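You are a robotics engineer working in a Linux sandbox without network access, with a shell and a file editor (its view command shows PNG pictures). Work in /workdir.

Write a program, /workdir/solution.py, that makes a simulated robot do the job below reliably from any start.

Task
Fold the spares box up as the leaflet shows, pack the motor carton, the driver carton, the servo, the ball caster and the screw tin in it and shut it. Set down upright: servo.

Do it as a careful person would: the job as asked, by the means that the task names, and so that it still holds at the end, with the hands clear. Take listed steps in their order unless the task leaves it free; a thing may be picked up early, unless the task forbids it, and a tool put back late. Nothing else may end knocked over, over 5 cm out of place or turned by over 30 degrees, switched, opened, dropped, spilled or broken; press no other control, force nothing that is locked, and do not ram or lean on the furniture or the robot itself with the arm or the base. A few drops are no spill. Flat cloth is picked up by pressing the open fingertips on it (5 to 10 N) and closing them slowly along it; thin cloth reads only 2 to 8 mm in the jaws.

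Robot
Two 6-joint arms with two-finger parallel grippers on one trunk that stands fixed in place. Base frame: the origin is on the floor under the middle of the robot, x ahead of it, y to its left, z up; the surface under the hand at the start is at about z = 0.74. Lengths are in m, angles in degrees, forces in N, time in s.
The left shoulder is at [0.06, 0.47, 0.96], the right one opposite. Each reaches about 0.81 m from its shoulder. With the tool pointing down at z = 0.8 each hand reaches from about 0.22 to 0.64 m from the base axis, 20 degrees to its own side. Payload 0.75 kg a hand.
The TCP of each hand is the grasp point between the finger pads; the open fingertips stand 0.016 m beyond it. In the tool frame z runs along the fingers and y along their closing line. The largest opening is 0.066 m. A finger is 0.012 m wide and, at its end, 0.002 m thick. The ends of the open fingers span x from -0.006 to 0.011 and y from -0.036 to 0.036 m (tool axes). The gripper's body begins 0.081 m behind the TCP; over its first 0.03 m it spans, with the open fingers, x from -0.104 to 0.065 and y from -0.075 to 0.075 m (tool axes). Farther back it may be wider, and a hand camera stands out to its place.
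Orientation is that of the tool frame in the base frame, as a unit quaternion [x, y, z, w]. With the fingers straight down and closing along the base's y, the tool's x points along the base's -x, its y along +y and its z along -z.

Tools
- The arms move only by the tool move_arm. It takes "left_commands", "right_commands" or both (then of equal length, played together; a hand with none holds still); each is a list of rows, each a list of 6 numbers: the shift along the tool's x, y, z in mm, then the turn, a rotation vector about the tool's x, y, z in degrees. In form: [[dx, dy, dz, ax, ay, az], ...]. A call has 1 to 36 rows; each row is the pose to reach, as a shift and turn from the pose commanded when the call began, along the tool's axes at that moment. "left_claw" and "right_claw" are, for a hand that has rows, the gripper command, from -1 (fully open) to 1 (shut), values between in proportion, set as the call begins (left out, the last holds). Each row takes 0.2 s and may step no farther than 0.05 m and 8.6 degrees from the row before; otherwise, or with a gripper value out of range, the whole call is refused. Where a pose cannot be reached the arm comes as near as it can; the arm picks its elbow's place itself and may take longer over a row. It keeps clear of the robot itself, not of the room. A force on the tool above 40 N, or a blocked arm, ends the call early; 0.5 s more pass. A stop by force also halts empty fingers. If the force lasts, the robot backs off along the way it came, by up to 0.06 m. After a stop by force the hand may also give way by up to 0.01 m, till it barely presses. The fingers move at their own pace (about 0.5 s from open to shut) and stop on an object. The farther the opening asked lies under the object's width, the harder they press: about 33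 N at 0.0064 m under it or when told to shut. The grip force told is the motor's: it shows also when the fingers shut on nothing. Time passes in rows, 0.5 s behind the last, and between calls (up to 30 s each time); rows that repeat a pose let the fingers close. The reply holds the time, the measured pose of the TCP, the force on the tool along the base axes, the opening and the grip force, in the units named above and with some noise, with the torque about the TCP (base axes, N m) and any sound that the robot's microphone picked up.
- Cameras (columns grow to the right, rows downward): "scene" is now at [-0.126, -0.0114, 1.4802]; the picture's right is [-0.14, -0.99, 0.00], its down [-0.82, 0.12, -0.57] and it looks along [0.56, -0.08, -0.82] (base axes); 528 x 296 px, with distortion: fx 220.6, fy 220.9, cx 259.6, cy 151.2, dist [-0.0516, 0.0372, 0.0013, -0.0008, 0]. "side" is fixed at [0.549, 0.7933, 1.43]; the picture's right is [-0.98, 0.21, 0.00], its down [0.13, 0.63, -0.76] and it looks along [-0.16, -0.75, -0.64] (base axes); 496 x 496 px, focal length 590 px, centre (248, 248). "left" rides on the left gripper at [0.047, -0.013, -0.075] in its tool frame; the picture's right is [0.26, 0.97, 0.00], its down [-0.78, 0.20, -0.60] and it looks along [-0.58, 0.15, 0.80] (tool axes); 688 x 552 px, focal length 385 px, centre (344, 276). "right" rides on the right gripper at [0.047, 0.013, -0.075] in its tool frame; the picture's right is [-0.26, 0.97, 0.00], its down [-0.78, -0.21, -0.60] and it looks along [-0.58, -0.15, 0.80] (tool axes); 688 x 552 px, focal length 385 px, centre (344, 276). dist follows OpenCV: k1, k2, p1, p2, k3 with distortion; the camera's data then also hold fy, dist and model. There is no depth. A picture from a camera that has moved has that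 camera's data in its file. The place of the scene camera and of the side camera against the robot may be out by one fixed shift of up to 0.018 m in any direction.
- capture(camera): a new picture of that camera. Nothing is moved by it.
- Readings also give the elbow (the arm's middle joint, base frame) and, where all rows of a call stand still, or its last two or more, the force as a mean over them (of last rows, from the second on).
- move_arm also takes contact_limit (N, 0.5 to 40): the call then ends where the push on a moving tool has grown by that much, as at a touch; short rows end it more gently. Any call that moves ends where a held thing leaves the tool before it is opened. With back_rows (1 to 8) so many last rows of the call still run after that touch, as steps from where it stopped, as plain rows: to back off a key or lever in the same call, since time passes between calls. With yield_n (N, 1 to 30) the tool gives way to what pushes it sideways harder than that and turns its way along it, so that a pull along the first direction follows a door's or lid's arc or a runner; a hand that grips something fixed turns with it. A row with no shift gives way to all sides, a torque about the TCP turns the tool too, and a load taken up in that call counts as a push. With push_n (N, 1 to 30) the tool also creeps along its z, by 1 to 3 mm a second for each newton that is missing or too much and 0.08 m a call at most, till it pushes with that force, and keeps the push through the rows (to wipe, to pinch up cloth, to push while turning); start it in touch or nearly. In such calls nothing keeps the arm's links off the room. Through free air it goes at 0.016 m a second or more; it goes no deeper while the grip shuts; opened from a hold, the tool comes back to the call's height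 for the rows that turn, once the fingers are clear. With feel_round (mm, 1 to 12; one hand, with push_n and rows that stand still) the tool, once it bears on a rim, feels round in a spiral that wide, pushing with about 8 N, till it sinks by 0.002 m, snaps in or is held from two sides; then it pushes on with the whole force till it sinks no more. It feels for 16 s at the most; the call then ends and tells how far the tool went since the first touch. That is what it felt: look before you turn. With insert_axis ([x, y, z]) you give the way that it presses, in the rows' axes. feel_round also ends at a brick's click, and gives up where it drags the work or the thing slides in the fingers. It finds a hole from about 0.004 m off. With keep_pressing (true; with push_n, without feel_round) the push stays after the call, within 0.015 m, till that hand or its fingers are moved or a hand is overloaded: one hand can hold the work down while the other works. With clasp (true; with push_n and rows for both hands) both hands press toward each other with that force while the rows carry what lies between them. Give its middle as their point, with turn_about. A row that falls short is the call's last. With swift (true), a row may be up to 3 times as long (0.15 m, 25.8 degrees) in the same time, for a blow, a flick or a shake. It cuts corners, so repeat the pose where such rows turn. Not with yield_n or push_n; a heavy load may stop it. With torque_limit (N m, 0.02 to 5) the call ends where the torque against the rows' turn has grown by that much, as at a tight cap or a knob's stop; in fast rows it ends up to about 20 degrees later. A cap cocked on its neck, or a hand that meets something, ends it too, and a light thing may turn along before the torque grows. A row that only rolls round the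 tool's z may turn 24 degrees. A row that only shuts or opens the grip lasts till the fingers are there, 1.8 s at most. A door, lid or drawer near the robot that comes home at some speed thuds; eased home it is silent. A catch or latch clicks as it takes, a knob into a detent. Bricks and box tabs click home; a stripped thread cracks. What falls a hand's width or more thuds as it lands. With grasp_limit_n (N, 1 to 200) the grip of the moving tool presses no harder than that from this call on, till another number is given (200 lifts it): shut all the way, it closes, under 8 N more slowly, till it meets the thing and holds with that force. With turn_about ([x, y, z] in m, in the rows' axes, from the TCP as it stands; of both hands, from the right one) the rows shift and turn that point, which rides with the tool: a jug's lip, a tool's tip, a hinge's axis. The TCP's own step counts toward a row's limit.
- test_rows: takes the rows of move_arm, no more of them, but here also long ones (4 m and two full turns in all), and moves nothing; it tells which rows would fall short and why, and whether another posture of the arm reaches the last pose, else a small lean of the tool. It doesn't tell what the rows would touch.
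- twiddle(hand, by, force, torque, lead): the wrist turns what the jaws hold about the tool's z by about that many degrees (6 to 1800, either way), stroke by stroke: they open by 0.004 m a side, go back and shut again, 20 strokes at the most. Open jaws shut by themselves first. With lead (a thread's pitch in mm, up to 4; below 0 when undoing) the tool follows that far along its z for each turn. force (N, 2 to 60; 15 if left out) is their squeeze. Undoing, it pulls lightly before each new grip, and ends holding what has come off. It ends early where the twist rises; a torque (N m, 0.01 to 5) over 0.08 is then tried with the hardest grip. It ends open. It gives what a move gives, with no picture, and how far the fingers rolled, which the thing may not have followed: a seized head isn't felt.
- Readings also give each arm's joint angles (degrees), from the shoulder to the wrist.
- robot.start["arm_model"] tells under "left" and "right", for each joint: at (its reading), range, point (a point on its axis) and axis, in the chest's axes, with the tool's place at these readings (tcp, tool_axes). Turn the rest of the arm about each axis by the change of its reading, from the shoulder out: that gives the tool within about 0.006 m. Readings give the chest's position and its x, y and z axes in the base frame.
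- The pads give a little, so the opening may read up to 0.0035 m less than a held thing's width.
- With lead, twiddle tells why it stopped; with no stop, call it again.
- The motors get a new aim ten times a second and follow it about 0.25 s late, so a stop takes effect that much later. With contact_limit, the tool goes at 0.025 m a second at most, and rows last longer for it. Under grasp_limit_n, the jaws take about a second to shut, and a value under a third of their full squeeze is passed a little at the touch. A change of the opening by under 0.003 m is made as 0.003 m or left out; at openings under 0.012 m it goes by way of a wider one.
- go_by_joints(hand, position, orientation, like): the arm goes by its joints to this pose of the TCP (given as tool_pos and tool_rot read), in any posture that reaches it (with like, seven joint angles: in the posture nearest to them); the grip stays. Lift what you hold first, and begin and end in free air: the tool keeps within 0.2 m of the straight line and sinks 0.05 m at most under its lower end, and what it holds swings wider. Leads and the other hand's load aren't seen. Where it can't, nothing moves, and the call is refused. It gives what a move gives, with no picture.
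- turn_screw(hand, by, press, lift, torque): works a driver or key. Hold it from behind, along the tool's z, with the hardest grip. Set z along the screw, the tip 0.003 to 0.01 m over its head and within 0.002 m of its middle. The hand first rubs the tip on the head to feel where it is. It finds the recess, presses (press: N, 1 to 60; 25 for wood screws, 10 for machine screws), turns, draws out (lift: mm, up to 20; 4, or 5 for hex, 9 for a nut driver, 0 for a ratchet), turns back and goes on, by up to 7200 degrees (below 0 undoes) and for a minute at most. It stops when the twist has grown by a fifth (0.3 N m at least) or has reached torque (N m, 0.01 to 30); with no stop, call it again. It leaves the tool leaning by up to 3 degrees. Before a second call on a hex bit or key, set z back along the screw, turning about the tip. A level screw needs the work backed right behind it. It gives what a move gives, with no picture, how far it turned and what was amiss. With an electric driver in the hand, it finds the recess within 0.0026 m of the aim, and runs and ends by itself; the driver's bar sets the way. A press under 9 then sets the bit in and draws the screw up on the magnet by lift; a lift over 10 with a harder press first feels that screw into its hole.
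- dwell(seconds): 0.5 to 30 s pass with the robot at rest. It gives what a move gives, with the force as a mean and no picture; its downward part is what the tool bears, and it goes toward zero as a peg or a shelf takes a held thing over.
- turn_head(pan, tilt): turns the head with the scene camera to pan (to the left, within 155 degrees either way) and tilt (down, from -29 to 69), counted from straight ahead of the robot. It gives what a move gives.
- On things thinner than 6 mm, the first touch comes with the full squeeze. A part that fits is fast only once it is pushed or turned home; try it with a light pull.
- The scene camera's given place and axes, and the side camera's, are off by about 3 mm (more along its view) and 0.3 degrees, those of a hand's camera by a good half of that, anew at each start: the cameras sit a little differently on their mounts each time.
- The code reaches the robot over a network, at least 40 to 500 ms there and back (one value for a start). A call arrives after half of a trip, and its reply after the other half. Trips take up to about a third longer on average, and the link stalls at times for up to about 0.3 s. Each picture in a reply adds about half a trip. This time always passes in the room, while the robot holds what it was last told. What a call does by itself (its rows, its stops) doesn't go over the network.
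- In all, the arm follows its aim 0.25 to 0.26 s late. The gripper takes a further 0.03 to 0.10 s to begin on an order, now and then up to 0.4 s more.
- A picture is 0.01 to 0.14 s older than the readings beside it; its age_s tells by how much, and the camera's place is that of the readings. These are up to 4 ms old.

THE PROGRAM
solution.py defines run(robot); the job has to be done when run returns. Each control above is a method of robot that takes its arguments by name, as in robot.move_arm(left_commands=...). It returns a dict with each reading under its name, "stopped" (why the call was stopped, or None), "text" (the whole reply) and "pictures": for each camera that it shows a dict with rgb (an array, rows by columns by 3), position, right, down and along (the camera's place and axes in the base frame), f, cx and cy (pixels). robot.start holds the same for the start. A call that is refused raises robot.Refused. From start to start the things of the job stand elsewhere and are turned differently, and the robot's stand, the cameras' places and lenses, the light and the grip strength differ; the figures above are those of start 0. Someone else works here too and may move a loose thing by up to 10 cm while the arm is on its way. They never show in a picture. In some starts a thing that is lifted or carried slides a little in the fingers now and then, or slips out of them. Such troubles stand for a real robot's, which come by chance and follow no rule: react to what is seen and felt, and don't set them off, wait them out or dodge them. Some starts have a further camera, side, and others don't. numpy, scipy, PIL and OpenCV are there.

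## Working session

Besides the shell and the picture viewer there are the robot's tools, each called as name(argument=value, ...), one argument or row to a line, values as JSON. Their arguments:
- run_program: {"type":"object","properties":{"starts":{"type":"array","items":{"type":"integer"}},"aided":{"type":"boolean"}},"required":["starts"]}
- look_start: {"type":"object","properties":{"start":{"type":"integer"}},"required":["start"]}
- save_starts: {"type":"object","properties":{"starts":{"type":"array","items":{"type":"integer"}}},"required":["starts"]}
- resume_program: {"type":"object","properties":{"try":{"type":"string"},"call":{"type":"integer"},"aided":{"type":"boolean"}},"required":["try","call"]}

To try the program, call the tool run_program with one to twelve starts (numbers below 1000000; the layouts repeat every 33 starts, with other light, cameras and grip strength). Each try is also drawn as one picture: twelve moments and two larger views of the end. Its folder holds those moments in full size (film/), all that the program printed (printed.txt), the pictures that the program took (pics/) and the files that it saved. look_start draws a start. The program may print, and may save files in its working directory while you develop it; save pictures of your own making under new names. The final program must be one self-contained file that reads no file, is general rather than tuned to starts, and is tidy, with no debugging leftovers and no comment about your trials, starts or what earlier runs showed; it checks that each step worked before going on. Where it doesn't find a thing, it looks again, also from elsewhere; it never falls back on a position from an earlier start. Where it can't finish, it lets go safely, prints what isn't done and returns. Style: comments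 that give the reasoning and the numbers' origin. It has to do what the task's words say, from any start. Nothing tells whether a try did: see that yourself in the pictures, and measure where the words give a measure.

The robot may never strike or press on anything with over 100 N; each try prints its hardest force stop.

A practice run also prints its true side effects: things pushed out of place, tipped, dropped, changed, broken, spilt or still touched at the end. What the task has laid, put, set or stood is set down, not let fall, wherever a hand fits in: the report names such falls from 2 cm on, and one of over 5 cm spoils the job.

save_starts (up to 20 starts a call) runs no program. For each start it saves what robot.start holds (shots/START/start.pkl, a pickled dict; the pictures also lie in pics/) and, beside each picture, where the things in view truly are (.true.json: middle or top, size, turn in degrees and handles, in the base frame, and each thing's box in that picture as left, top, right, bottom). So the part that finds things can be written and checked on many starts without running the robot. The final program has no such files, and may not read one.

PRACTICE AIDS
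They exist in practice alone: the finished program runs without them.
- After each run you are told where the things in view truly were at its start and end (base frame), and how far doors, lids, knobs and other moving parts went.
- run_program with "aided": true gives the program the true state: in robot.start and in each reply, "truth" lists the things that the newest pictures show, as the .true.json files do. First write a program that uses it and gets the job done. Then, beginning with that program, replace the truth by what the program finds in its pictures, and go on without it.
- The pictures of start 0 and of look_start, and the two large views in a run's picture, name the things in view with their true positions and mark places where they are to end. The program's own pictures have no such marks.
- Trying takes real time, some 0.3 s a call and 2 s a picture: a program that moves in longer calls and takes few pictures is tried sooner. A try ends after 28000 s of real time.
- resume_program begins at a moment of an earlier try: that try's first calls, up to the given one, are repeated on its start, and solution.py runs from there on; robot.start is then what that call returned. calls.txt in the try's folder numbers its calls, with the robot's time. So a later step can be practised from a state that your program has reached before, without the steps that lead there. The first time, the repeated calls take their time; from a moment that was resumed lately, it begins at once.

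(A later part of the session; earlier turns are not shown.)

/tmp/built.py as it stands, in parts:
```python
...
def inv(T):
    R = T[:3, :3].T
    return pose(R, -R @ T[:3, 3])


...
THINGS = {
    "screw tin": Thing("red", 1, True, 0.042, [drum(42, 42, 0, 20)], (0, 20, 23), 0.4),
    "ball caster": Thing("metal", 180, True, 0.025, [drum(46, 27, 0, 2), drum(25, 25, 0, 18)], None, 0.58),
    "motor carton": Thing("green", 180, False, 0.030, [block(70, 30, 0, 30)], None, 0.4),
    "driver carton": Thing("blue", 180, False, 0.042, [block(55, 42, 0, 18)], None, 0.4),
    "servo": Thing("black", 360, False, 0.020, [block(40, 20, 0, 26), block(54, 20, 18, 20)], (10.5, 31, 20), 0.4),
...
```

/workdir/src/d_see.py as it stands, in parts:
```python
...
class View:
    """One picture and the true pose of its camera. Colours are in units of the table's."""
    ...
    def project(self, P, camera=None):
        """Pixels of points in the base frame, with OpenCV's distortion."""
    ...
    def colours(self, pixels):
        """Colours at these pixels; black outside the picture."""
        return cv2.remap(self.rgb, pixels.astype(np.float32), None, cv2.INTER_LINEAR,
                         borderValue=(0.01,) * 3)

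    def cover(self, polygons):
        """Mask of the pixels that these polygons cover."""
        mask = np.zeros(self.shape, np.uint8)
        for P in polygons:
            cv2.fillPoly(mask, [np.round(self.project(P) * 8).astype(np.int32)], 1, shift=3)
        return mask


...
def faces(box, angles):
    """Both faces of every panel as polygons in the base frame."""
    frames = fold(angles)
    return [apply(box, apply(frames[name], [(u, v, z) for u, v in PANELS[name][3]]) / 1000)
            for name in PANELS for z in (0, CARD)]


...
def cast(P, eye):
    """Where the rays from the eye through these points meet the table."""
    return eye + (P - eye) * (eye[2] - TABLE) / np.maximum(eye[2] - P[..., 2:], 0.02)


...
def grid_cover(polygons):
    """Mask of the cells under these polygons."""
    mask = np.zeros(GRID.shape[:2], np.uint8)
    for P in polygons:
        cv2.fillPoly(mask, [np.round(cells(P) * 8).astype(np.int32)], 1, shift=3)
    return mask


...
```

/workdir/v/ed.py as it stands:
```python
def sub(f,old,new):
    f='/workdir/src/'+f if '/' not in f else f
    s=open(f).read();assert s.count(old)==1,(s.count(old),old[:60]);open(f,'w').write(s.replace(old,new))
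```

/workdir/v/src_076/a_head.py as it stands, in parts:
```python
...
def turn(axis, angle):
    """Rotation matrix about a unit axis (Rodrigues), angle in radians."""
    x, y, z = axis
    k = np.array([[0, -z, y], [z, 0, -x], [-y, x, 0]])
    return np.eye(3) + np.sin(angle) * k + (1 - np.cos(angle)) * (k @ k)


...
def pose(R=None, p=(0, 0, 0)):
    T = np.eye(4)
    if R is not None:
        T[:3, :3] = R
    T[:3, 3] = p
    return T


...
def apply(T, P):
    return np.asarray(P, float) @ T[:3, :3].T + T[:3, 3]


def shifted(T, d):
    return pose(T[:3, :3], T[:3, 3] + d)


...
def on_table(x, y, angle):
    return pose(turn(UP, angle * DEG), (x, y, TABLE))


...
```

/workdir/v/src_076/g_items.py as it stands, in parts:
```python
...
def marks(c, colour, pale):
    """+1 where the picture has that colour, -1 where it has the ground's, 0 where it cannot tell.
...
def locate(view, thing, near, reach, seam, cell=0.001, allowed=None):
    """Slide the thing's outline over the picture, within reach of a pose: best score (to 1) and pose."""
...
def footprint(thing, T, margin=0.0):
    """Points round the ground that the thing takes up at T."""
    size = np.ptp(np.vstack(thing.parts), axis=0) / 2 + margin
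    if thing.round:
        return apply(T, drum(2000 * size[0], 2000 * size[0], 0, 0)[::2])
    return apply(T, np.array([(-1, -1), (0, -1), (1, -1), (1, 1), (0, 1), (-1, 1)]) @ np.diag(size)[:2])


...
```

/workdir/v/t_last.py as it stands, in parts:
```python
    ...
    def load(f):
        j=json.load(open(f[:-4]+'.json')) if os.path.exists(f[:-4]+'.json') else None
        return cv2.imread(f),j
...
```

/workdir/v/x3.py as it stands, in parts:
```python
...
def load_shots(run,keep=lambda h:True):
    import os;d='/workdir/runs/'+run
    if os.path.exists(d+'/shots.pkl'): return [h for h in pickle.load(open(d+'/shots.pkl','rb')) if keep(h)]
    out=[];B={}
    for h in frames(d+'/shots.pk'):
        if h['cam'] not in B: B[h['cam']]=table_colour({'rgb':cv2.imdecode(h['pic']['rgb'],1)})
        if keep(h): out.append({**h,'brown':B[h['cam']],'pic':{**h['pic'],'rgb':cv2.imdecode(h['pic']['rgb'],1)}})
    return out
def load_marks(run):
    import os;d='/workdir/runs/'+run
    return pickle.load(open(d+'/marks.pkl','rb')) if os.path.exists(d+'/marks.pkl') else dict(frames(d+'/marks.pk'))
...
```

```bash
cd /workdir; cat src/d_see.py; cat v/sab.py; cat v/x3.py; cat v/t_sv.py; cat v/t_sv2.py
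```

```text
# ---------------------------------------------------------------- seeing the card

def smoothed(picture):
    """The picture's colours with less grain, and lifted so that black has no tint."""
    return cv2.GaussianBlur(picture["rgb"].astype(np.float32), (0, 0), 0.7) + 5


def table_colour(picture):
    """How this camera sees the brown table, from a picture with much of that and of grey or white.

    Whatever the cast, log(red / blue) is 0.47 higher on the table than on those.
    """
    rgb = smoothed(picture)[::2, ::2]
    rgb = rgb[rgb[..., 1] > 50]
    tint = np.log(rgb[:, 0] / rgb[:, 2])
    peak = max(np.arange(0.1, 1.1, 0.02), key=lambda t: np.mean(abs(tint - t) < 0.06) * np.mean(abs(tint - t + 0.47) < 0.1))
    return np.median(rgb[abs(tint - peak) < 0.1], 0)


class View:
    """One picture and the true pose of its camera. Colours are in units of the table's."""

    def __init__(self, picture, table, camera, spread=(0.001, 0.15 * DEG)):
        self.camera = camera
        self.spread = np.repeat(spread, 3)      # how far that pose may be out
        self.focal = np.array([picture["f"], picture.get("fy", picture["f"])])
        self.centre = np.array([picture["cx"], picture["cy"]]) - 0.5
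        self.dist = picture.get("dist", [0] * 5)
        self.rgb = smoothed(picture) / table
        self.shape = self.rgb.shape[:2]
        # The light varies from place to place, and the hand casts a shadow.
        wood = is_wood(self.rgb) & (self.rgb[..., 1] > 0.55)
        if wood.mean() > 0.03:
            self.rgb /= np.median(self.rgb[wood], 0)

    def project(self, P, camera=None):
        """Pixels of points in the base frame, with OpenCV's distortion."""
        Q = apply(inv(self.camera if camera is None else camera), P)
        x, y = np.moveaxis(np.clip(Q[..., :2] / np.maximum(Q[..., 2:], 0.01), -8, 8), -1, 0)
        k1, k2, p1, p2, k3 = self.dist
        r = np.minimum(x * x + y * y, 2.5)      # the polynomial only holds inside the picture
        g = 1 + r * (k1 + r * (k2 + r * k3))
        return np.stack([x * g + 2 * p1 * x * y + p2 * (r + 2 * x * x),
                         y * g + 2 * p2 * x * y + p1 * (r + 2 * y * y)], -1) * self.focal + self.centre

    def colours(self, pixels):
        """Colours at these pixels; black outside the picture."""
        return cv2.remap(self.rgb, pixels.astype(np.float32), None, cv2.INTER_LINEAR,
                         borderValue=(0.01,) * 3)

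    def cover(self, polygons):
        """Mask of the pixels that these polygons cover."""
        mask = np.zeros(self.shape, np.uint8)
        for P in polygons:
            cv2.fillPoly(mask, [np.round(self.project(P) * 8).astype(np.int32)], 1, shift=3)
        return mask


def is_wood(c):
    return (abs(np.log(c[..., 2] / c[..., 0])) < 0.17) & (c[..., 1] > 0.4)


def is_card(c):
    return (abs(np.log(c[..., 2] / c[..., 0]) - 0.47) < 0.22) & (c[..., 1] > 0.85)


def faces(box, angles):
    """Both faces of every panel as polygons in the base frame."""
    frames = fold(angles)
    return [apply(box, apply(frames[name], [(u, v, z) for u, v in PANELS[name][3]]) / 1000)
            for name in PANELS for z in (0, CARD)]


def shaded(view, shape):
    """Mask of the outer faces that the lamp does not reach; they may take the table's colour."""
    eye = view.camera[:3, 3]
    return view.cover([P for P, Q in zip(shape[::2], shape[1::2])
                       if (Q - P)[0] @ (eye - P[0]) < 0 and (Q - P)[0, 2] > -0.001]) > 0


def edge_points():
    """A point every 4 mm along each panel's outline: its panel, place, way along and way out."""
    rows = []
    for k, (_, _, _, outline) in enumerate(PANELS.values()):
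        A = np.array(outline, float)
        B = np.roll(A, -1, 0)
        sense = np.sign(np.sum(A[:, 0] * B[:, 1] - A[:, 1] * B[:, 0]))
        for a, b in zip(A, B):
            length = np.linalg.norm(b - a)
            if length > 6:
                t = (b - a) / length
                rows += [[k, *(a + t * s), 0, *t, 0, sense * t[1], -sense * t[0], 0]
                         for s in np.linspace(2.5, length - 2.5, max(2, int(length / 4)))]
    rows = np.array(rows)
    return rows[:, 0].astype(int), rows[:, 1:4], rows[:, 4:7], rows[:, 7:]


EDGES = edge_points()


def placed(box, angles, panel, P):
    """Points of the flat blank (mm), each on the panel of that number, in the base frame."""
    F = np.array(list(fold(angles).values()))[panel]
    return apply(box, (np.einsum("nij,nj->ni", F[:, :3, :3], P) + F[:, :3, 3]) / 1000)


def skyline(view, box, angles):
    """The edge points that stand against the background: panel, point, pixel and normal."""
    panel, P, along, out = EDGES
    low, high, ahead, beyond = (placed(box, angles, panel, P + d) for d in (0, CARD * Z, along, out))
    inside = np.sum((high - low) * (view.camera[:3, 3] - low), 1, keepdims=True) > 0    # which face shows
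    low, high, ahead, beyond = map(view.project, (low, high, ahead, beyond))
    t = ahead - low
    normal = t[:, ::-1] * (1, -1) / (np.linalg.norm(t, axis=1, keepdims=True) + 1e-9)
    normal *= np.sign(np.sum(normal * (beyond - low), 1, keepdims=True))
    # The cut edge is mostly brown, so the white ends close to the face that shows.
    hidden = inside == (np.sum(normal * (high - low), 1, keepdims=True) > 0)
    height = 0.5 + np.where(inside, 1, -1) * np.where(hidden, 0.35, 0.12)
    pixel = low + height * (high - low)
    shape = faces(box, angles)
    card, dim = view.cover(shape), shaded(view, shape)
    keep = np.all((pixel > 6) & (pixel < np.array(view.shape[::-1]) - 7), 1)
    for d, mask in ((2.5, card), (5, card), (-1.5, dim)):
        col, row = np.round(np.where(keep[:, None], pixel + d * normal, 0)).astype(int).T
        keep &= mask[row, col] == 0
    return panel[keep], (P + height * CARD * Z)[keep], pixel[keep], normal[keep]


def find_edges(view, pixel, normal, reach):
    """How far along each normal (pixels) card gives way to table; NaN where it does not."""
    s = np.arange(-np.ceil(reach.max()) - 3, np.ceil(reach.max()) + 3.1, 0.5)
    c = view.colours(pixel[:, None] + normal[:, None] * s[:, None])
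    # Blue less red is zero on the table, in shadow too, and mixes linearly across an edge.
    pale = c[..., 2] - c[..., 0]
    drop = (pale[:, 4:-8] - pale[:, 8:-4]) * (is_card(c[:, :-12]) & is_wood(c[:, 12:]))
    s = s[6:-6]
    best = np.argmax(drop * (abs(s) <= reach[:, None]) / (1 + (s / reach[:, None]) ** 2), 1)
    near = np.clip(best[:, None] + np.arange(-3, 4), 0, len(s) - 1)
    rows = np.arange(len(best))[:, None]
    slope = np.maximum(pale[:, 4:-8] - pale[:, 8:-4], 0)[rows, near] ** 2
    offset = np.sum(slope * s[near], 1) / (slope.sum(1) + 1e-9) + 0.23   # the shaded cut eats into the white
    return np.where((drop[rows[:, 0], best] > 0.08) & (abs(s[best]) <= reach), offset, np.nan)


def fit(views, box, angles, spread, loose):
    """Move the box, its `loose` creases and the cameras till the outline lies on the card's edges.

    `spread` (m, radians) and `loose` (degrees for each crease) say how far these may be out.
    Edges are sought in a band that narrows from round to round. Returns the box, the angles,
    the number of edge points that fit, and the covariance.
    """
    names, cameras = list(loose), [v.camera for v in views]
    scale = np.concatenate([[spread[0], spread[0], spread[1]], list(loose.values()),
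                            *(v.spread for v in views)])

    def unpack(x):
        y = x * scale
        bent = {**angles, **{n: angles[n] + d for n, d in zip(names, y[3:])}}
        return (box @ twist([y[0], y[1], 0, 0, 0, y[2]]), bent,
                [c @ twist(t) for c, t in zip(cameras, y[3 + len(names):].reshape(-1, 6))])

    x, n = np.zeros(len(scale)), len(scale)
    for doubt in (2.5, 1.5, 0.9, 0.5, 0.25, 0.12, 0.06, 0.03, 0):
        B, A, C = unpack(x)
        nudged = [unpack(x + 0.01 * e) for e in np.eye(n)]
        rows, misses, widths = [np.zeros((0, n))], [[]], [[]]
        for k, view in enumerate(views):
            view.camera = C[k]
            panel, P, pixel, normal = skyline(view, B, A)
            if len(P):
                J = np.stack([np.sum((view.project(placed(b, a, panel, P), c[k]) - pixel) * normal, 1)
                              for b, a, c in nudged], 1) / 0.01
                reach = np.clip(doubt * np.linalg.norm(J, axis=1), 3, 50)
                miss = find_edges(view, pixel, normal, reach)
                seen = np.isfinite(miss)
                rows.append(J[seen])
                misses.append(miss[seen])
                widths.append(reach[seen] / 4)
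        J, miss, width = np.vstack(rows), np.concatenate(misses), np.concatenate(widths)
        step = np.zeros(n)
        for _ in range(4):
            # Cauchy weights; neighbouring points err alike, so each counts as if 2 pixels sure.
            w = 1 / (1 + ((miss - J @ step) / width) ** 2) / np.maximum(2, width) ** 2
            H = J.T @ (J * w[:, None]) + np.eye(n)
            step = np.linalg.solve(H, J.T @ (w * miss) - x)
        x += step
    B, A, C = unpack(x)
    for view, camera in zip(views, C):
        view.camera = camera
    return B, A, int(np.sum(abs(miss - J @ step) < 1.2)), np.linalg.inv(H) * np.outer(scale, scale)


CELL = 0.004            # the table as a grid: rows run along x, columns along y
GRID = np.stack(np.meshgrid(np.arange(0.05, 0.85, CELL), np.arange(-0.55, 0.75, CELL), [TABLE],
                            indexing="ij"), -1)[:, :, 0]


def cells(P):
    """Column and row of points in the grid."""
    return (np.asarray(P)[..., 1::-1] - GRID[0, 0, 1::-1]) / CELL


def cast(P, eye):
    """Where the rays from the eye through these points meet the table."""
    return eye + (P - eye) * (eye[2] - TABLE) / np.maximum(eye[2] - P[..., 2:], 0.02)


def lookup(grid, P):
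    """The values of the cells under these points."""
    col, row = np.round(cells(P)).astype(int).T
    return grid[np.clip(row, 0, grid.shape[0] - 1), np.clip(col, 0, grid.shape[1] - 1)]


def grid_cover(polygons):
    """Mask of the cells under these polygons."""
    mask = np.zeros(GRID.shape[:2], np.uint8)
    for P in polygons:
        cv2.fillPoly(mask, [np.round(cells(P) * 8).astype(np.int32)], 1, shift=3)
    return mask


def search(view, box, angles, reach, turns, brown=1):
    """Slide the box's shape over the table to where it is card within and table round about.

    Returns the score (up to 1) and the pose.
    """
    c = view.colours(view.project(GRID))
    wood, card = np.float32(is_wood(c)), np.float32(is_card(c) * brown)
    n, found = int(reach / CELL), []
    wood, card = (np.pad(a, n) for a in (wood, card))
    for a in turns:
        B = box @ pose(turn(UP, a * DEG))
        shape = grid_cover([cast(P, view.camera[:3, 3]) for P in faces(B, angles)])
        ring = cv2.dilate(shape, np.ones((7, 7))) - shape
        band = shape - cv2.erode(shape, np.ones((7, 7)))
        score = (cv2.matchTemplate(wood, np.float32(ring) - shape, cv2.TM_CCORR)
                 + cv2.matchTemplate(card, np.float32(band) - 0.7 * np.float32(ring), cv2.TM_CCORR))
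        i, j = np.unravel_index(score.argmax(), score.shape)
        found.append((score.max() / (ring.sum() + band.sum()), shifted(B, np.r_[i - n, j - n, 0] * CELL)))
    return max(found, key=lambda f: f[0])
"""practice only: provoke the two recoveries"""
from x3 import *
from topple import topple
def job(e):
    home,stow,k=e.press_home,e.stow,{'home':0,'servo':0}
    def bad_home():
        k['home']+=1;e.note('before home','right')
        if k['home']==1: e.follow('right',[e.at([0,-22,78],lean(0,3),V,fingertip(1,0.047))],step=0.008,onward=True);e.note('SABOTAGE','right')
        return home()
    def bad_stow(name):
        if name=='servo' and not k['servo']:
            k['servo']=1
            if topple(e,name) and e.find_all([name])==[] and e.inspect(name,e.things[name]) and e.toppled(name):
                for _ in range(2):
                    goals=[(0,e.slot(name)@pose(turn(UP,a*DEG))) for a in (0,180)]
                    plan=e.plan(name,[g for g in e.grasps(name,True) if g.lean<=25],goals)
                    if plan:
                        e.shift(name,*plan);e.packed.add(name);e.shapes[name]=THINGS[name];e.note('SABOTAGE servo laid in');return True
                    e.map_table()
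                    if not e.park(name) or not e.inspect(name,e.things[name]): break
            e.note('no servo sabotage');return True
        return stow(name)
    e.press_home,e.stow=bad_home,bad_stow
    state=e.state;e.state=lambda:{a:b for a,b in state().items() if not callable(b)}
    whole(e)
run=runner(job)
from chk import *
from x2 import NAMES,QUIET
import traceback,time
Top=Job if 'Job' in globals() else Folder
class X(Top):
    """logs against the truth when aided; keeps all pictures"""
    def __init__(s,robot):
        s.f=open('log.txt','w',buffering=1);s.n=-1;s.shots=[];s.tang={};s.tthings={};s.gauge=np.eye(4);s.last={};s.fresh=[];s.marks={}
        s.t0=time.time();Top.__init__(s,robot)
    def p(s,*a): print(s.n,*a,file=s.f)
    def truth(s,r):
        for t in r.get('truth',[]):
            s.tthings[t['name']]=t
            if 'now' in t and t['name'][11:] in NAMES: s.tang[NAMES[t['name'][11:]]]=t['now']
        s.fresh=r.get('truth',[])
    def take(s,r):
        s.n+=1;s.truth(r)
        for l in r['text'].split('\n'):
            if not l.startswith(QUIET+('taken',)): s.p('#',l[:200])
        if r.get('stopped') and getattr(s,'verbose',0): s.p('STOP',repr(r['stopped']),[k for k in r if 'sound' in k or 'heard' in k])
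        Top.take(s,r);s.reply=r
        for h,a in s.arms.items(): a.force=np.array(r.get(h+'_mean force',r[h+'_contact_force']),float)
        if r.get('stopped') and 'held thing' not in r['stopped']: s.note('stop L','left');s.note('stop R','right')
        return r
    def tbox(s):
        if 'spares box' not in s.tthings: return None
        b=s.tthings['spares box'];A=[(0,0)];B=[b['centre'][:2]];yaw=b['yaw']
        piv={'front wall':(0,-.0765),'back wall':(0,.0765),'left side':(-.0915,0),'right side':(.0915,0)}
        for t in s.fresh:
            if t['name'][11:] in piv and 'pivot' in t: A.append(piv[t['name'][11:]]);B.append(t['pivot'][:2])
        A=np.array(A,float);B=np.array(B);a=A-A.mean(0);b=B-B.mean(0)
        if np.ptp(A,axis=0).max()>0.1: yaw=(np.degrees(np.arctan2((a[:,0]*b[:,1]-a[:,1]*b[:,0]).sum(),(a*b).sum()))+yaw)/2
        R=turn(UP,yaw*DEG);return pose(R,[*(B.mean(0)-R[:2,:2]@A.mean(0)),TABLE])
    def shot(s,name):
        s.flush();r=s.robot.capture(camera=name);s.n+=1;s.truth(r);pic=r['pictures'][name]
        s.shots.append(dict(n=s.n,cam=name,pic=pic,q={h:s.arms[h].q for h in HANDS},w={h:s.arms[h].width for h in HANDS},ang=dict(s.tang),things=dict(s.tthings),tbox=s.tbox(),gauge=s.gauge,box=s.box,angles=dict(s.angles)))
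        return r
    def picture(s,name): return s.shot(name)['pictures'][name]
    def view(s,name,*a):
        v=Top.view(s,name,*a);s.shots[-1]['camera']=v.camera.copy();return v
    def cap(s,*cams):
        for c in cams:
            if c!='side' or s.has_side: s.shot(c)
    def boxerr(s):
        T=s.tbox()
        if T is None: return ''
        d=inv(s.gauge@T)@s.box;return 'err(%.1f %.1f %.1f)'%(*d[:2,3]*1000,rotvec(d)[2]/DEG)
    def look(s,ranges,far=False,close=True):
        t=time.time();Top.look(s,ranges,far=far,close=close);s.shots[-1]['ranges']=ranges;s.shots[-1]['hand']=close
        s.p('look',s.boxerr(),' '.join('%s=%.0f%s'%(nm(k),v,'/%.0f'%s.tang[k] if k in s.tang else '') for k,v in s.angles.items() if k in ranges or abs(v-s.tang.get(k,v))>2.5),'(%.3f %.3f %.0f)'%(*s.box[:2,3],rotvec(s.box)[2]/DEG))
        if getattr(s,'cheat',0):
            for k,v in s.tang.items():
                if abs(v-s.angles[k])>6 and any(NAMES.get(t['name'][11:])==k for t in s.fresh): s.angles[k]=v
    def swing(s,h,q,depth=3):
        if depth<3: s.p('split',h,depth)
        Top.swing(s,h,q,depth)
    def report(s,sightings,misses):
        s.p('calib',' '.join('%s%.1f'%(g[0][0],np.linalg.norm(m)) for g,m in zip(sightings,misses)),s.boxerr(),'t%.0f'%(time.time()-s.t0))
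        if s.tbox() is not None: s.gauge=s.box@inv(s.tbox())
        s.sightings=sightings
    def note(s,tag,h=None):
        o=''
        if 'spares box' in s.tthings: b=s.tthings['spares box'];o='(%.3f %.3f %.0f%s)'%(*b['centre'][:2],b['yaw'],' t%s'%b['tilt'] if b['tilt'] else '')
        if h: a=s.arms[h];o+=' tip%s F%s w%.1f'%(s.where(h).round().astype(int).tolist(),a.force.round().astype(int).tolist(),a.width*1000)
        s.p(tag,o,' '.join('%s=%.0f'%(nm(k),v) for k,v in s.tang.items() if abs(v-s.last.get(k,0))>0.9))
        s.last={k:(v if abs(v-s.last.get(k,0))>0.9 else s.last.get(k,0)) for k,v in s.tang.items()}
    def tell(s):
        T=s.tbox()
        if T is not None: s.p('things',' '.join('%s%s%s'%(n[:5],(apply(inv(T),s.tthings[n]['centre'])*1000).round().astype(int).tolist(),' t%s'%s.tthings[n]['tilt'] if s.tthings[n].get('tilt') else '') for n in THINGS if n in s.tthings).replace(', ',','))
    def withdraw(s):
        Top.withdraw(s);s.tell()
    def state(s): return {k:v for k,v in s.__dict__.items() if k not in ('f','robot','shots','marks','reply')}
    def mark(s,tag):
        pickle.dump((s.n,s.state()),open('marks.pk','ab'));s.p('MARK',tag,'t%.0f'%(time.time()-s.t0))
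    def save(s):
        s.flush()
    def flush(s):
        for h in s.shots: pickle.dump({**h,'pic':{**h['pic'],'rgb':cv2.imencode('.png',h['pic']['rgb'],[cv2.IMWRITE_PNG_COMPRESSION,1])[1]}},open('shots.pk','ab'))
        s.shots.clear()
def frames(f):
    f=open(f,'rb')
    while f.peek(1): yield pickle.load(f)
def load_shots(run,keep=lambda h:True):
    import os;d='/workdir/runs/'+run
    if os.path.exists(d+'/shots.pkl'): return [h for h in pickle.load(open(d+'/shots.pkl','rb')) if keep(h)]
    out=[];B={}
    for h in frames(d+'/shots.pk'):
        if h['cam'] not in B: B[h['cam']]=table_colour({'rgb':cv2.imdecode(h['pic']['rgb'],1)})
        if keep(h): out.append({**h,'brown':B[h['cam']],'pic':{**h['pic'],'rgb':cv2.imdecode(h['pic']['rgb'],1)}})
    return out
def load_marks(run):
    import os;d='/workdir/runs/'+run
    return pickle.load(open(d+'/marks.pkl','rb')) if os.path.exists(d+'/marks.pkl') else dict(frames(d+'/marks.pk'))
def runner(f,resume=None):
    def run(robot):
        if resume:
            e=X.__new__(X);e.__dict__.update(load_marks(resume[0])[resume[1]])
            e.f=open('log.txt','w',buffering=1);e.robot=robot;e.shots=[];e.marks={};e.t0=time.time();e.reply=robot.start;e.load=getattr(e,'load',None);e.clicks=getattr(e,'clicks',0);e.things=getattr(e,'things',{});e.packed=getattr(e,'packed',set());e.firm=getattr(e,'firm',set());e.lid_tried=getattr(e,'lid_tried',False);e.aside=getattr(e,'aside',0);e.shapes={n:LYING[n] if n in LYING and getattr(e,'shapes',THINGS)[n].period==360 and getattr(e,'shapes',THINGS)[n].patch is None else THINGS[n] for n in THINGS}
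        else: e=X(robot);e.has_side='side' in robot.start['pictures']
        try: f(e)
        except Exception: print(" | ".join(l.strip()[-60:] for l in traceback.format_exc().split("\n") if "File" in l and "src" in l)[-300:],traceback.format_exc().strip().split("\n")[-1][:300],file=e.f)
        e.p('END t%.0f cpu%.0f'%(time.time()-e.t0,time.process_time()));e.save()
    return run

def whole(e,first=0,last=99):
    if getattr(e,'seam',None) is None: e.calibrate();e.mark('calibrated')
    for k,(text,step,doubts) in enumerate(e.steps()):
        if first<=k<=last: e.do(step,doubts);e.mark('%d %s'%(k,text))
    e.withdraw();e.cap('side','scene');e.note('end');e.p({nm(k):round(v) for k,v in e.tang.items()})

def replay(e,s):
    """the View that the program made of a kept shot"""
    v=View(s['pic'],s['brown'],s['camera'])
    if s['cam'] in HANDS:
        arm=e.arms[s['cam']];fingers=hand_points(arm.actual(s['q'][s['cam']]),s['w'][s['cam']])[:-len(HULL)].reshape(2,-1,3)
        for f in fingers: cv2.fillConvexPoly(v.rgb,cv2.convexHull(v.project(f).round().astype(np.int32)),(0.01,)*3)
    return v

def resync(e,box=None,**angles):
    """after resuming at a call that is not a mark (hands in free air)"""
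    e.take(e.robot.start)
    for h in HANDS: e.swing(h,e.arms[h].q)
    if box is not None: e.box=on_table(*box)
    e.angles.update(angles)
def fine(e,tag,h='right'):
    a=e.arms[h];b=e.tthings['spares box'];T=inv(e.box)@a.now
    e.p(tag,'f%.1f r%.1f i%.1f'%tuple(e.tang[k] for k in ('front','rim','inner')),'w%.1f'%(a.width*1000),e.where(h).round(1),a.force.round(),'lean%.1f'%(np.arctan2(-T[1,2],-T[2,2])/DEG),'g%.0f'%e.reply[h+'_grip_force'],'(%.3f %.3f %.0f t%s)'%(*b['centre'][:2],b['yaw'],b['tilt']))
"""dataset of close servo views -> sv.pkl"""
from x3 import *
import glob,os
D=[]
for d in sorted(glob.glob('/workdir/runs/06[2-9]_*')+glob.glob('/workdir/runs/07[0124]_*')):
    run=os.path.basename(d)
    if not os.path.exists(d+'/shots.pk') or not os.path.exists(d+'/marks.pk'): continue
    seam=list(load_marks(run).values())[0]['seam']
    want={}
    for l in open(d+'/log.txt'):
        w=l.split()
        if 'inspect servo' in l: want[int(w[0])]='out'
        if 'in box servo' in l: want[int(w[0])]='in'
        if 'before servo' in l: want[int(w[0])]='before'
    k=0
    for s in load_shots(run,lambda h:h['cam']=='right' and h['n'] in want):
        if 'servo' not in s['things']: continue
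        t=s['things']['servo'];c=apply(s['gauge'],t['centre']);v=View(s['pic'],s['camera']);px=v.project(c[None])[0]
        kind=want[s['n']];P=apply(inv(s['box']),c)
        inside=abs(P[0])<0.09 and abs(P[1])<0.075
        if kind=='in' and not inside or kind=='out' and (inside or not (abs(px[0]-344)<130 and 60<px[1]<400)): continue
        k+=1
        if k>14: break
        D.append(dict(run=run,n=s['n'],kind=kind,tilt=t.get('tilt') or 0,c=c,yaw=t['yaw'],seam=seam,inside=inside,camera=s['camera'],box=s['box'],angles=s['angles'],pic={k:x for k,x in s['pic'].items() if k!='rgb'},png=cv2.imencode('.png',s['pic']['rgb'])[1]))
pickle.dump(D,open('sv.pkl','wb'));print(len(D),sum(d['tilt']>45 for d in D))
from x3 import *
D=pickle.load(open('sv.pkl','rb'));R={}
for i,d in enumerate(D):
    if d['kind']=='before' or d['tilt']<45 and i%2: continue
    v=View({**d['pic'],'rgb':cv2.imdecode(d['png'],1)},d['camera'])
    if d['kind']=='out': v.rgb[cv2.dilate(v.cover(faces(d['box'],d['angles'])),np.ones((3,3)))>0]=0.01
    near=shifted(on_table(*d['c'][:2],0),UP*0.003*d['inside'])
    sc=locate(v,THINGS['servo'],near,0.015,d['seam'])[0];ly=locate(v,LYING['servo'],near,0.015,d['seam'])[0]
    where='in' if d['inside'] else 'bench' if d['c'][1]<d['seam'] else 'table'
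    for k,x in (('up',sc),('ly',ly),('ly-up',ly-sc)): R.setdefault((where,d['tilt']>45,k),[]).append(x)
    if (ly-sc>0.0)!=(d['tilt']>45) or abs(ly-sc)<0.08: print(d['run'],d['n'],where,d['tilt'],round(sc,2),round(ly,2))
for k in sorted(R): print(k,len(R[k]),np.percentile(R[k],[0,10,50,90,100]).round(2))
```

```bash
cd /workdir/v; cat > e.py <<'EOF'
from ed import sub
sub('d_see.py','''    peak = max(np.arange(0.1, 1.1, 0.02), key=lambda t: np.mean(abs(tint - t) < 0.06) * np.mean(abs(tint - t + 0.47) < 0.1))
''','''    peak = max(np.arange(0.1, 1.1, 0.02),
               key=lambda t: np.mean(abs(tint - t) < 0.06) * np.mean(abs(tint - t + 0.47) < 0.1))
''')
EOF
python e.py; python build.py; python lint.py | grep -v "unused .* in "
cat > t_sv.py <<'EOF'
"""dataset of close servo views -> sv.pkl"""
from x3 import *
import glob,os
D=[]
for d in sorted(glob.glob('/workdir/runs/06[2-9]_*')+glob.glob('/workdir/runs/07[01246]_*')):
    run=os.path.basename(d)
    if not os.path.exists(d+'/shots.pk') or not os.path.exists(d+'/marks.pk') or '1023' in run: continue
    seam=list(load_marks(run).values())[0]['seam']
    want={}
    for l in open(d+'/log.txt'):
        w=l.split()
        if 'inspect servo' in l: want[int(w[0])]='out'
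        if 'in box servo' in l: want[int(w[0])]='in'
        if 'in box' in l and int(w[0]) not in want: want[int(w[0])]='in'
        if 'inspect' in l and int(w[0]) not in want and int(w[0])%4==0: want[int(w[0])]='other'
    k={}
    for s in load_shots(run,lambda h:h['cam']=='right' and h['n'] in want):
        if 'servo' not in s['things']: continue
        t=s['things']['servo'];c=apply(s['gauge'],t['centre']);v=View(s['pic'],s['brown'],s['camera']);px=v.project(c[None])[0]
        kind=want[s['n']];P=apply(inv(s['box']),c)
        inside=abs(P[0])<0.09 and abs(P[1])<0.075
        if kind=='in' and not inside: kind='empty'
        if kind=='out' and (inside or not (abs(px[0]-344)<130 and 60<px[1]<400)): kind='false'
        key=kind,(t.get('tilt') or 0)>45
        k[key]=k.get(key,0)+1
        if k[key]>(3 if key[1] or kind=='false' else 2): continue
        D.append(dict(run=run,n=s['n'],kind=kind,tilt=t.get('tilt') or 0,c=c,yaw=t['yaw'],seam=seam,inside=inside,camera=s['camera'],brown=s['brown'],box=s['box'],angles=s['angles'],things={n:apply(s['gauge'],s['things'][n]['centre']) for n in THINGS if n in s['things']},pic={k:x for k,x in s['pic'].items() if k!='rgb'},png=cv2.imencode('.png',s['pic']['rgb'])[1]))
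pickle.dump(D,open('sv.pkl','wb'))
from collections import Counter
print(Counter((d['kind'],d['tilt']>45) for d in D))
EOF
time python t_sv.py
```

```text
2320 lines; 0 over 120
2320 lines; 0 over 120
never read set()
Counter({('out', False): 148, ('other', False): 133, ('empty', False): 129, ('in', False): 52, ('out', True): 37, ('false', True): 36, ('false', False): 31, ('empty', True): 20, ('in', True): 16, ('other', True): 7})
real	0m45.431s
user	0m42.848s
sys	0m2.520s
```

```bash
cd /workdir/v; cat > t_sv3.py <<'EOF'
from x3 import *
D=pickle.load(open('sv.pkl','rb'))
tiles=[]
sel=[d for d in D if d['tilt']>45 and d['kind'] in('in','out')]
sel=sorted(sel,key=lambda d:d['kind'])
seen={}
for d in sel:
    key=d['run'],d['kind']
    seen[key]=seen.get(key,0)+1
    if seen[key]>(1 if d['kind']=='in' else 2): continue
    v=View({**d['pic'],'rgb':cv2.imdecode(d['png'],1)},d['brown'],d['camera'])
    s=np.arange(-60,61)*0.0008
    P=np.r_[d['c'][:2],TABLE+0.012]+np.stack(np.meshgrid(s,s,[0],indexing='ij'),-1)[:,:,0]
    c=v.colours(v.project(P))
    pale=(P[...,1]<d['seam']+0.004)|d['inside']
    m=marks(c,'black',pale)
    im=np.clip(c*np.array([150,117,94])*0.8,0,255).astype(np.uint8)
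    mk=np.dstack([(m+1)*127]*3).astype(np.uint8)
    t=np.vstack([im,mk]);t=cv2.resize(t,None,fx=1.3,fy=1.3)
    cv2.putText(t,d['run'][1:3]+':'+d['run'][9:]+d['kind'],(2,12),0,0.4,(255,0,0),1)
    tiles.append(t)
print(len(tiles))
n=9
while len(tiles)%n: tiles.append(tiles[0]*0)
cv2.imwrite('../pics/t.png',np.vstack([np.hstack(tiles[i:i+n]) for i in range(0,len(tiles),n)])[...,::-1])
EOF
python t_sv3.py
```

```text
42
```

View /workdir/pics/t.png

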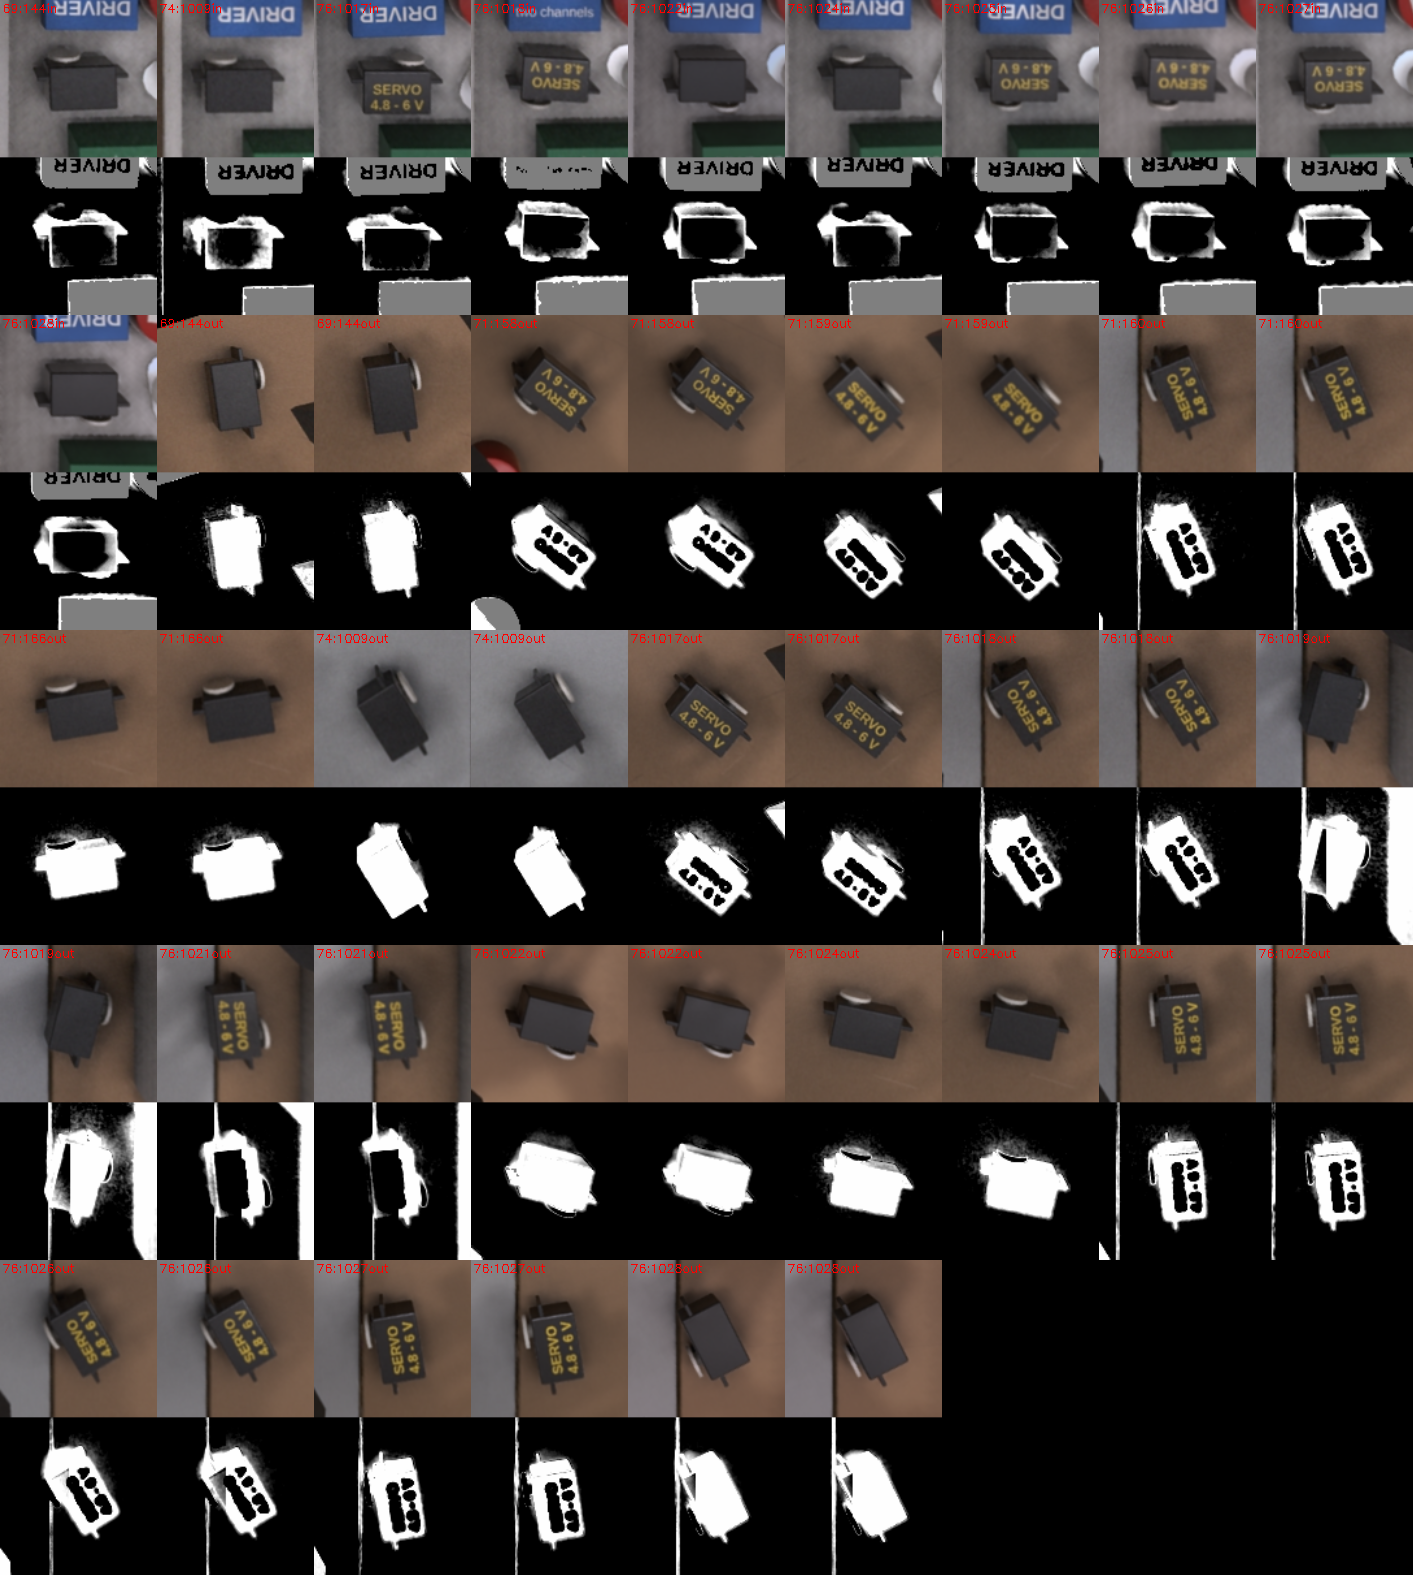

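```bash
cd /workdir/v; cat > t_sv2.py <<'EOF'
from x3 import *
import x3,sys
G=locate.__globals__
D=pickle.load(open('sv.pkl','rb'))
old=marks
def mk(thr,size,cap):
    def new(c,colour,pale):
        if colour!='black': return old(c,colour,pale)
        green, blue, light = np.log(c[..., 1] / c[..., 0]) - 0.25, np.log(c[..., 2] / c[..., 0]) - 0.47, c[..., 1]
        kinds = {"green": np.minimum((green - 0.15) / 0.15, (green - blue - 0.03) / 0.06),
             "blue": np.minimum((blue - 0.25) / 0.15, (blue - green - 0.08) / 0.08),
             "red": (-green - 0.45) / 0.12}
        coloured = np.max(list(kinds.values()), 0) > 0
        grey = ~coloured & (blue > -0.27) & (light > 0.5)
        known = np.float32(grey & pale) + 1e-4
        around = np.where(grey & pale, light, cv2.blur(light * known, (41, 41)) / cv2.blur(known, (41, 41)))
        ground=cv2.morphologyEx(cv2.medianBlur(np.uint8(np.clip(around * 60, 1, 255)), 15),cv2.MORPH_CLOSE,np.ones((size,size)))/60
        level=np.log(light/ground)
        sheen = np.minimum((cap - light) / 0.2, np.where(pale, (thr - level) / 0.15, 1))
        m=np.maximum((0.4 - light) / 0.1, np.minimum(sheen, (blue + 0.32) / 0.08))
        mark=np.clip(m,-1,1);mark[coloured|(light<0.03)]=0
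        return np.float32(mark)
    return new
def test(f,tag):
    G['marks']=f;R={}
    for i,d in enumerate(D):
        kind=d['kind']
        if kind=='other' and i%3 or kind=='out' and d['tilt']<45 and i%3 and d['c'][1]>d['seam']+0.03 or kind=='empty' and i%3: continue
        v=View({**d['pic'],'rgb':cv2.imdecode(d['png'],1)},d['brown'],d['camera'])
        if kind in('out','false','other'): v.rgb[cv2.dilate(v.cover(faces(d['box'],d['angles'])),np.ones((3,3)))>0]=0.01
        allowed=None;reach=0.015
        near=shifted(on_table(*d['c'][:2],0),UP*0.003*d['inside'])
        if kind=='empty':
            P=apply(inv(d['box']),GRID);near=shifted(d['box'],UP*0.003);reach=0.08
            allowed=(abs(P[...,0])<0.08)&(abs(P[...,1])<0.064)
            for n,c in d['things'].items():
                if abs(apply(inv(d['box']),c)[:2]).max()<0.09: allowed&=grid_cover([footprint(THINGS[n],d['box']@pose(turn(UP,90*DEG),np.r_[SLOTS[n],0]/1000),0.004)])==0
        if kind in('false','other'):
            p=cast((d['camera'][:3,3]+d['camera'][:3,:3]@[0,-0.1,1]*0.1)[None],d['camera'][:3,3])[0];near=on_table(*p[:2],0);reach=0.04
            allowed=np.linalg.norm((GRID-d['c'])[...,:2],axis=2)>0.05
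            allowed&=grid_cover(faces(d['box'],d['angles']))==0
        sc,T=locate(v,THINGS['servo'],near,reach,d['seam'],allowed=allowed);ly,L=locate(v,LYING['servo'],near,reach,d['seam'],allowed=allowed)
        where=kind if kind!='out' else 'bench' if d['c'][1]<d['seam']+0.03 else 'table'
        pos=kind in('in','out')
        for k,x in (('up',sc),('ly',ly),('ly-up',ly-sc))[:3 if pos else 2]: R.setdefault((where,pos and d['tilt']>45,k),[]).append(x)
        if pos: R.setdefault((where,d['tilt']>45,'err'),[]).append(1000*np.linalg.norm(((L if d['tilt']>45 else T)[:2,3]-d['c'][:2])))
        if not pos and max(sc,ly)>0.45: print('  neg',i,d['run'],d['n'],kind,round(sc,2),round(ly,2))
    print(tag)
    for k in sorted(R): print(' ',k,len(R[k]),np.percentile(R[k],[0,10,50,90,100]).round(2))
if __name__=='__main__':
    a=sys.argv[1:]
    test(mk(float(a[0]),int(a[1]),float(a[2])) if a else old,a)
EOF
(python t_sv2.py > /tmp/a.txt &  python t_sv2.py -0.45 41 1.15 > /tmp/b.txt; wait); cat /tmp/a.txt /tmp/b.txt
```

```text
  neg 24 062_start126 640 empty 0.41 0.46
  neg 75 062_start153 108 other 0.18 0.46
  neg 96 063_start134 124 other 0.16 0.46
  neg 191 069_start144 820 false 0.37 0.45
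  neg 234 069_start154 636 other 0.14 0.49
  neg 363 072_start134 124 other 0.16 0.48
  neg 438 074_start1012 112 other 0.13 0.46
  neg 459 074_start1015 112 other 0.16 0.47
  neg 498 076_start1019 107 false 0.43 0.51
  neg 544 076_start1022 783 false 0.32 0.59
  neg 545 076_start1022 787 false 0.31 0.55
  neg 547 076_start1022 798 false 0.36 0.54
  neg 582 076_start1026 776 false 0.39 0.52
[]
  ('bench', False, 'err') 25 [1.   2.   3.16 3.61 4.47]
  ('bench', False, 'ly') 25 [0.49 0.54 0.57 0.59 0.61]
  ('bench', False, 'ly-up') 25 [-0.31 -0.29 -0.25 -0.07 -0.06]
  ('bench', False, 'up') 25 [0.55 0.64 0.81 0.88 0.89]
  ('bench', True, 'err') 19 [1.   2.07 3.16 5.1  6.32]
  ('bench', True, 'ly') 19 [0.41 0.54 0.78 0.86 0.92]
  ('bench', True, 'ly-up') 19 [-0.    0.23  0.45  0.58  0.61]
  ('bench', True, 'up') 19 [0.11 0.15 0.26 0.49 0.73]
  ('empty', False, 'ly') 43 [0.28 0.31 0.37 0.42 0.46]
  ('empty', False, 'up') 43 [0.27 0.29 0.31 0.36 0.41]
  ('false', False, 'ly') 67 [-1.    0.06  0.18  0.31  0.59]
  ('false', False, 'up') 67 [-1.2   0.05  0.24  0.3   0.43]
  ('in', False, 'err') 52 [0.   0.1  1.41 2.24 3.61]
  ('in', False, 'ly') 52 [0.43 0.45 0.54 0.63 0.68]
  ('in', False, 'ly-up') 52 [-0.27 -0.21 -0.16 -0.1  -0.07]
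  ('in', False, 'up') 52 [0.56 0.61 0.66 0.83 0.9 ]
  ('in', True, 'err') 16 [ 0.    1.    1.41  2.   11.18]
  ('in', True, 'ly') 16 [0.24 0.27 0.38 0.69 0.73]
  ('in', True, 'ly-up') 16 [0.19 0.2  0.23 0.3  0.3 ]
  ('in', True, 'up') 16 [0.03 0.06 0.16 0.39 0.44]
  ('other', False, 'ly') 47 [0.24 0.26 0.33 0.46 0.49]
  ('other', False, 'up') 47 [0.07 0.09 0.15 0.24 0.26]
  ('table', False, 'err') 49 [0.   1.   1.41 3.61 4.12]
  ('table', False, 'ly') 49 [0.34 0.46 0.57 0.64 0.69]
  ('table', False, 'ly-up') 49 [-0.4  -0.36 -0.24 -0.17 -0.09]
  ('table', False, 'up') 49 [0.45 0.72 0.84 0.88 0.91]
  ('table', True, 'err') 18 [1.   1.   1.41 2.24 2.24]
  ('table', True, 'ly') 18 [0.83 0.84 0.86 0.88 0.88]
  ('table', True, 'ly-up') 18 [0.36 0.37 0.53 0.69 0.71]
  ('table', True, 'up') 18 [0.16 0.17 0.32 0.49 0.51]
  neg 66 062_start152 112 other 0.14 0.47
  neg 75 062_start153 108 other 0.22 0.54
  neg 81 063_start132 756 other 0.14 0.51
  neg 96 063_start134 124 other 0.19 0.56
  neg 102 063_start135 628 other 0.15 0.53
  neg 108 063_start136 120 other 0.17 0.47
  neg 144 063_start185 112 other 0.14 0.46
  neg 191 069_start144 820 false 0.37 0.45
  neg 234 069_start154 636 other 0.16 0.59
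  neg 309 071_start161 108 other 0.14 0.45
  neg 354 072_start130 104 other 0.14 0.48
  neg 363 072_start134 124 other 0.19 0.57
  neg 411 074_start1009 668 other 0.22 0.51
  neg 438 074_start1012 112 other 0.18 0.57
  neg 459 074_start1015 112 other 0.22 0.58
  neg 498 076_start1019 107 false 0.43 0.51
  neg 507 076_start1019 989 empty 0.35 0.48
  neg 516 076_start1020 584 other 0.11 0.46
  neg 544 076_start1022 783 false 0.32 0.59
  neg 545 076_start1022 787 false 0.31 0.55
  neg 547 076_start1022 798 false 0.36 0.54
  neg 582 076_start1026 776 false 0.39 0.52
  neg 585 076_start1027 112 other 0.16 0.47
['-0.45', '41', '1.15']
  ('bench', False, 'err') 25 [1.   2.   3.   3.61 4.47]
  ('bench', False, 'ly') 25 [0.54 0.55 0.58 0.62 0.63]
  ('bench', False, 'ly-up') 25 [-0.3  -0.29 -0.25 -0.13 -0.12]
  ('bench', False, 'up') 25 [0.66 0.76 0.81 0.88 0.89]
  ('bench', True, 'err') 19 [1.   1.99 3.16 5.02 6.32]
  ('bench', True, 'ly') 19 [0.47 0.65 0.78 0.85 0.93]
  ('bench', True, 'ly-up') 19 [0.12 0.24 0.5  0.58 0.6 ]
  ('bench', True, 'up') 19 [0.12 0.14 0.26 0.58 0.72]
  ('empty', False, 'ly') 43 [0.28 0.33 0.39 0.42 0.48]
  ('empty', False, 'up') 43 [0.27 0.29 0.32 0.38 0.41]
  ('false', False, 'ly') 67 [-1.    0.09  0.18  0.33  0.59]
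  ('false', False, 'up') 67 [-1.2   0.05  0.24  0.31  0.43]
  ('in', False, 'err') 52 [0.   1.   1.41 2.24 3.61]
  ('in', False, 'ly') 52 [0.42 0.46 0.53 0.64 0.69]
  ('in', False, 'ly-up') 52 [-0.28 -0.27 -0.23 -0.19 -0.14]
  ('in', False, 'up') 52 [0.6  0.7  0.76 0.86 0.9 ]
  ('in', True, 'err') 16 [0.   0.5  1.   1.71 2.  ]
  ('in', True, 'ly') 16 [0.48 0.56 0.7  0.87 0.87]
  ('in', True, 'ly-up') 16 [0.25 0.26 0.34 0.41 0.42]
  ('in', True, 'up') 16 [0.13 0.18 0.39 0.6  0.6 ]
  ('other', False, 'ly') 47 [0.24 0.29 0.36 0.55 0.59]
  ('other', False, 'up') 47 [0.07 0.09 0.16 0.24 0.26]
  ('table', False, 'err') 49 [0.   1.   1.41 3.61 4.12]
  ('table', False, 'ly') 49 [0.35 0.47 0.57 0.65 0.69]
  ('table', False, 'ly-up') 49 [-0.39 -0.35 -0.24 -0.17 -0.08]
  ('table', False, 'up') 49 [0.45 0.72 0.84 0.88 0.91]
  ('table', True, 'err') 18 [1.   1.   1.41 2.24 2.24]
  ('table', True, 'ly') 18 [0.83 0.84 0.86 0.88 0.88]
  ('table', True, 'ly-up') 18 [0.36 0.37 0.54 0.69 0.71]
  ('table', True, 'up') 18 [0.16 0.17 0.32 0.49 0.51]
```

```bash
cd /workdir/v; cat > t_sv4.py <<'EOF'
from t_sv2 import *
f=mk(-0.45,41,1.15);G['marks']=f
tiles=[]
for i in map(int,sys.argv[1:]):
    d=D[i]
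    v=View({**d['pic'],'rgb':cv2.imdecode(d['png'],1)},d['brown'],d['camera'])
    if d['kind'] in('out','false','other'): v.rgb[cv2.dilate(v.cover(faces(d['box'],d['angles'])),np.ones((3,3)))>0]=0.01
    p=cast((d['camera'][:3,3]+d['camera'][:3,:3]@[0,-0.1,1]*0.1)[None],d['camera'][:3,3])[0]
    if d['kind'] in('in','out'): p=d['c']
    s=np.arange(-100,101)*0.001
    P=np.r_[p[:2],TABLE]+np.stack(np.meshgrid(s,s,[0],indexing='ij'),-1)[:,:,0]
    c=v.colours(v.project(P))
    pale=(P[...,1]<d['seam']+0.004)|(d['kind'] in('in','empty'))
    m=f(c,'black',pale)
    im=np.clip(c*np.array([150,117,94])*0.8,0,255).astype(np.uint8)
    t=np.vstack([im,np.dstack([(m+1)*127]*3).astype(np.uint8)])
    cv2.putText(t,'%d '%i+d['run'][1:3]+':'+d['run'][9:]+d['kind'],(2,12),0,0.4,(255,0,0),1)
    tiles.append(t)
n=7
while len(tiles)%n: tiles.append(tiles[0]*0)
cv2.imwrite('../pics/t.png',np.vstack([np.hstack(tiles[i:i+n]) for i in range(0,len(tiles),n)])[...,::-1])
EOF
python t_sv4.py 75 81 96 102 234 411 438 191 498 507 544 545 547 582
```

```text
(no output)
```

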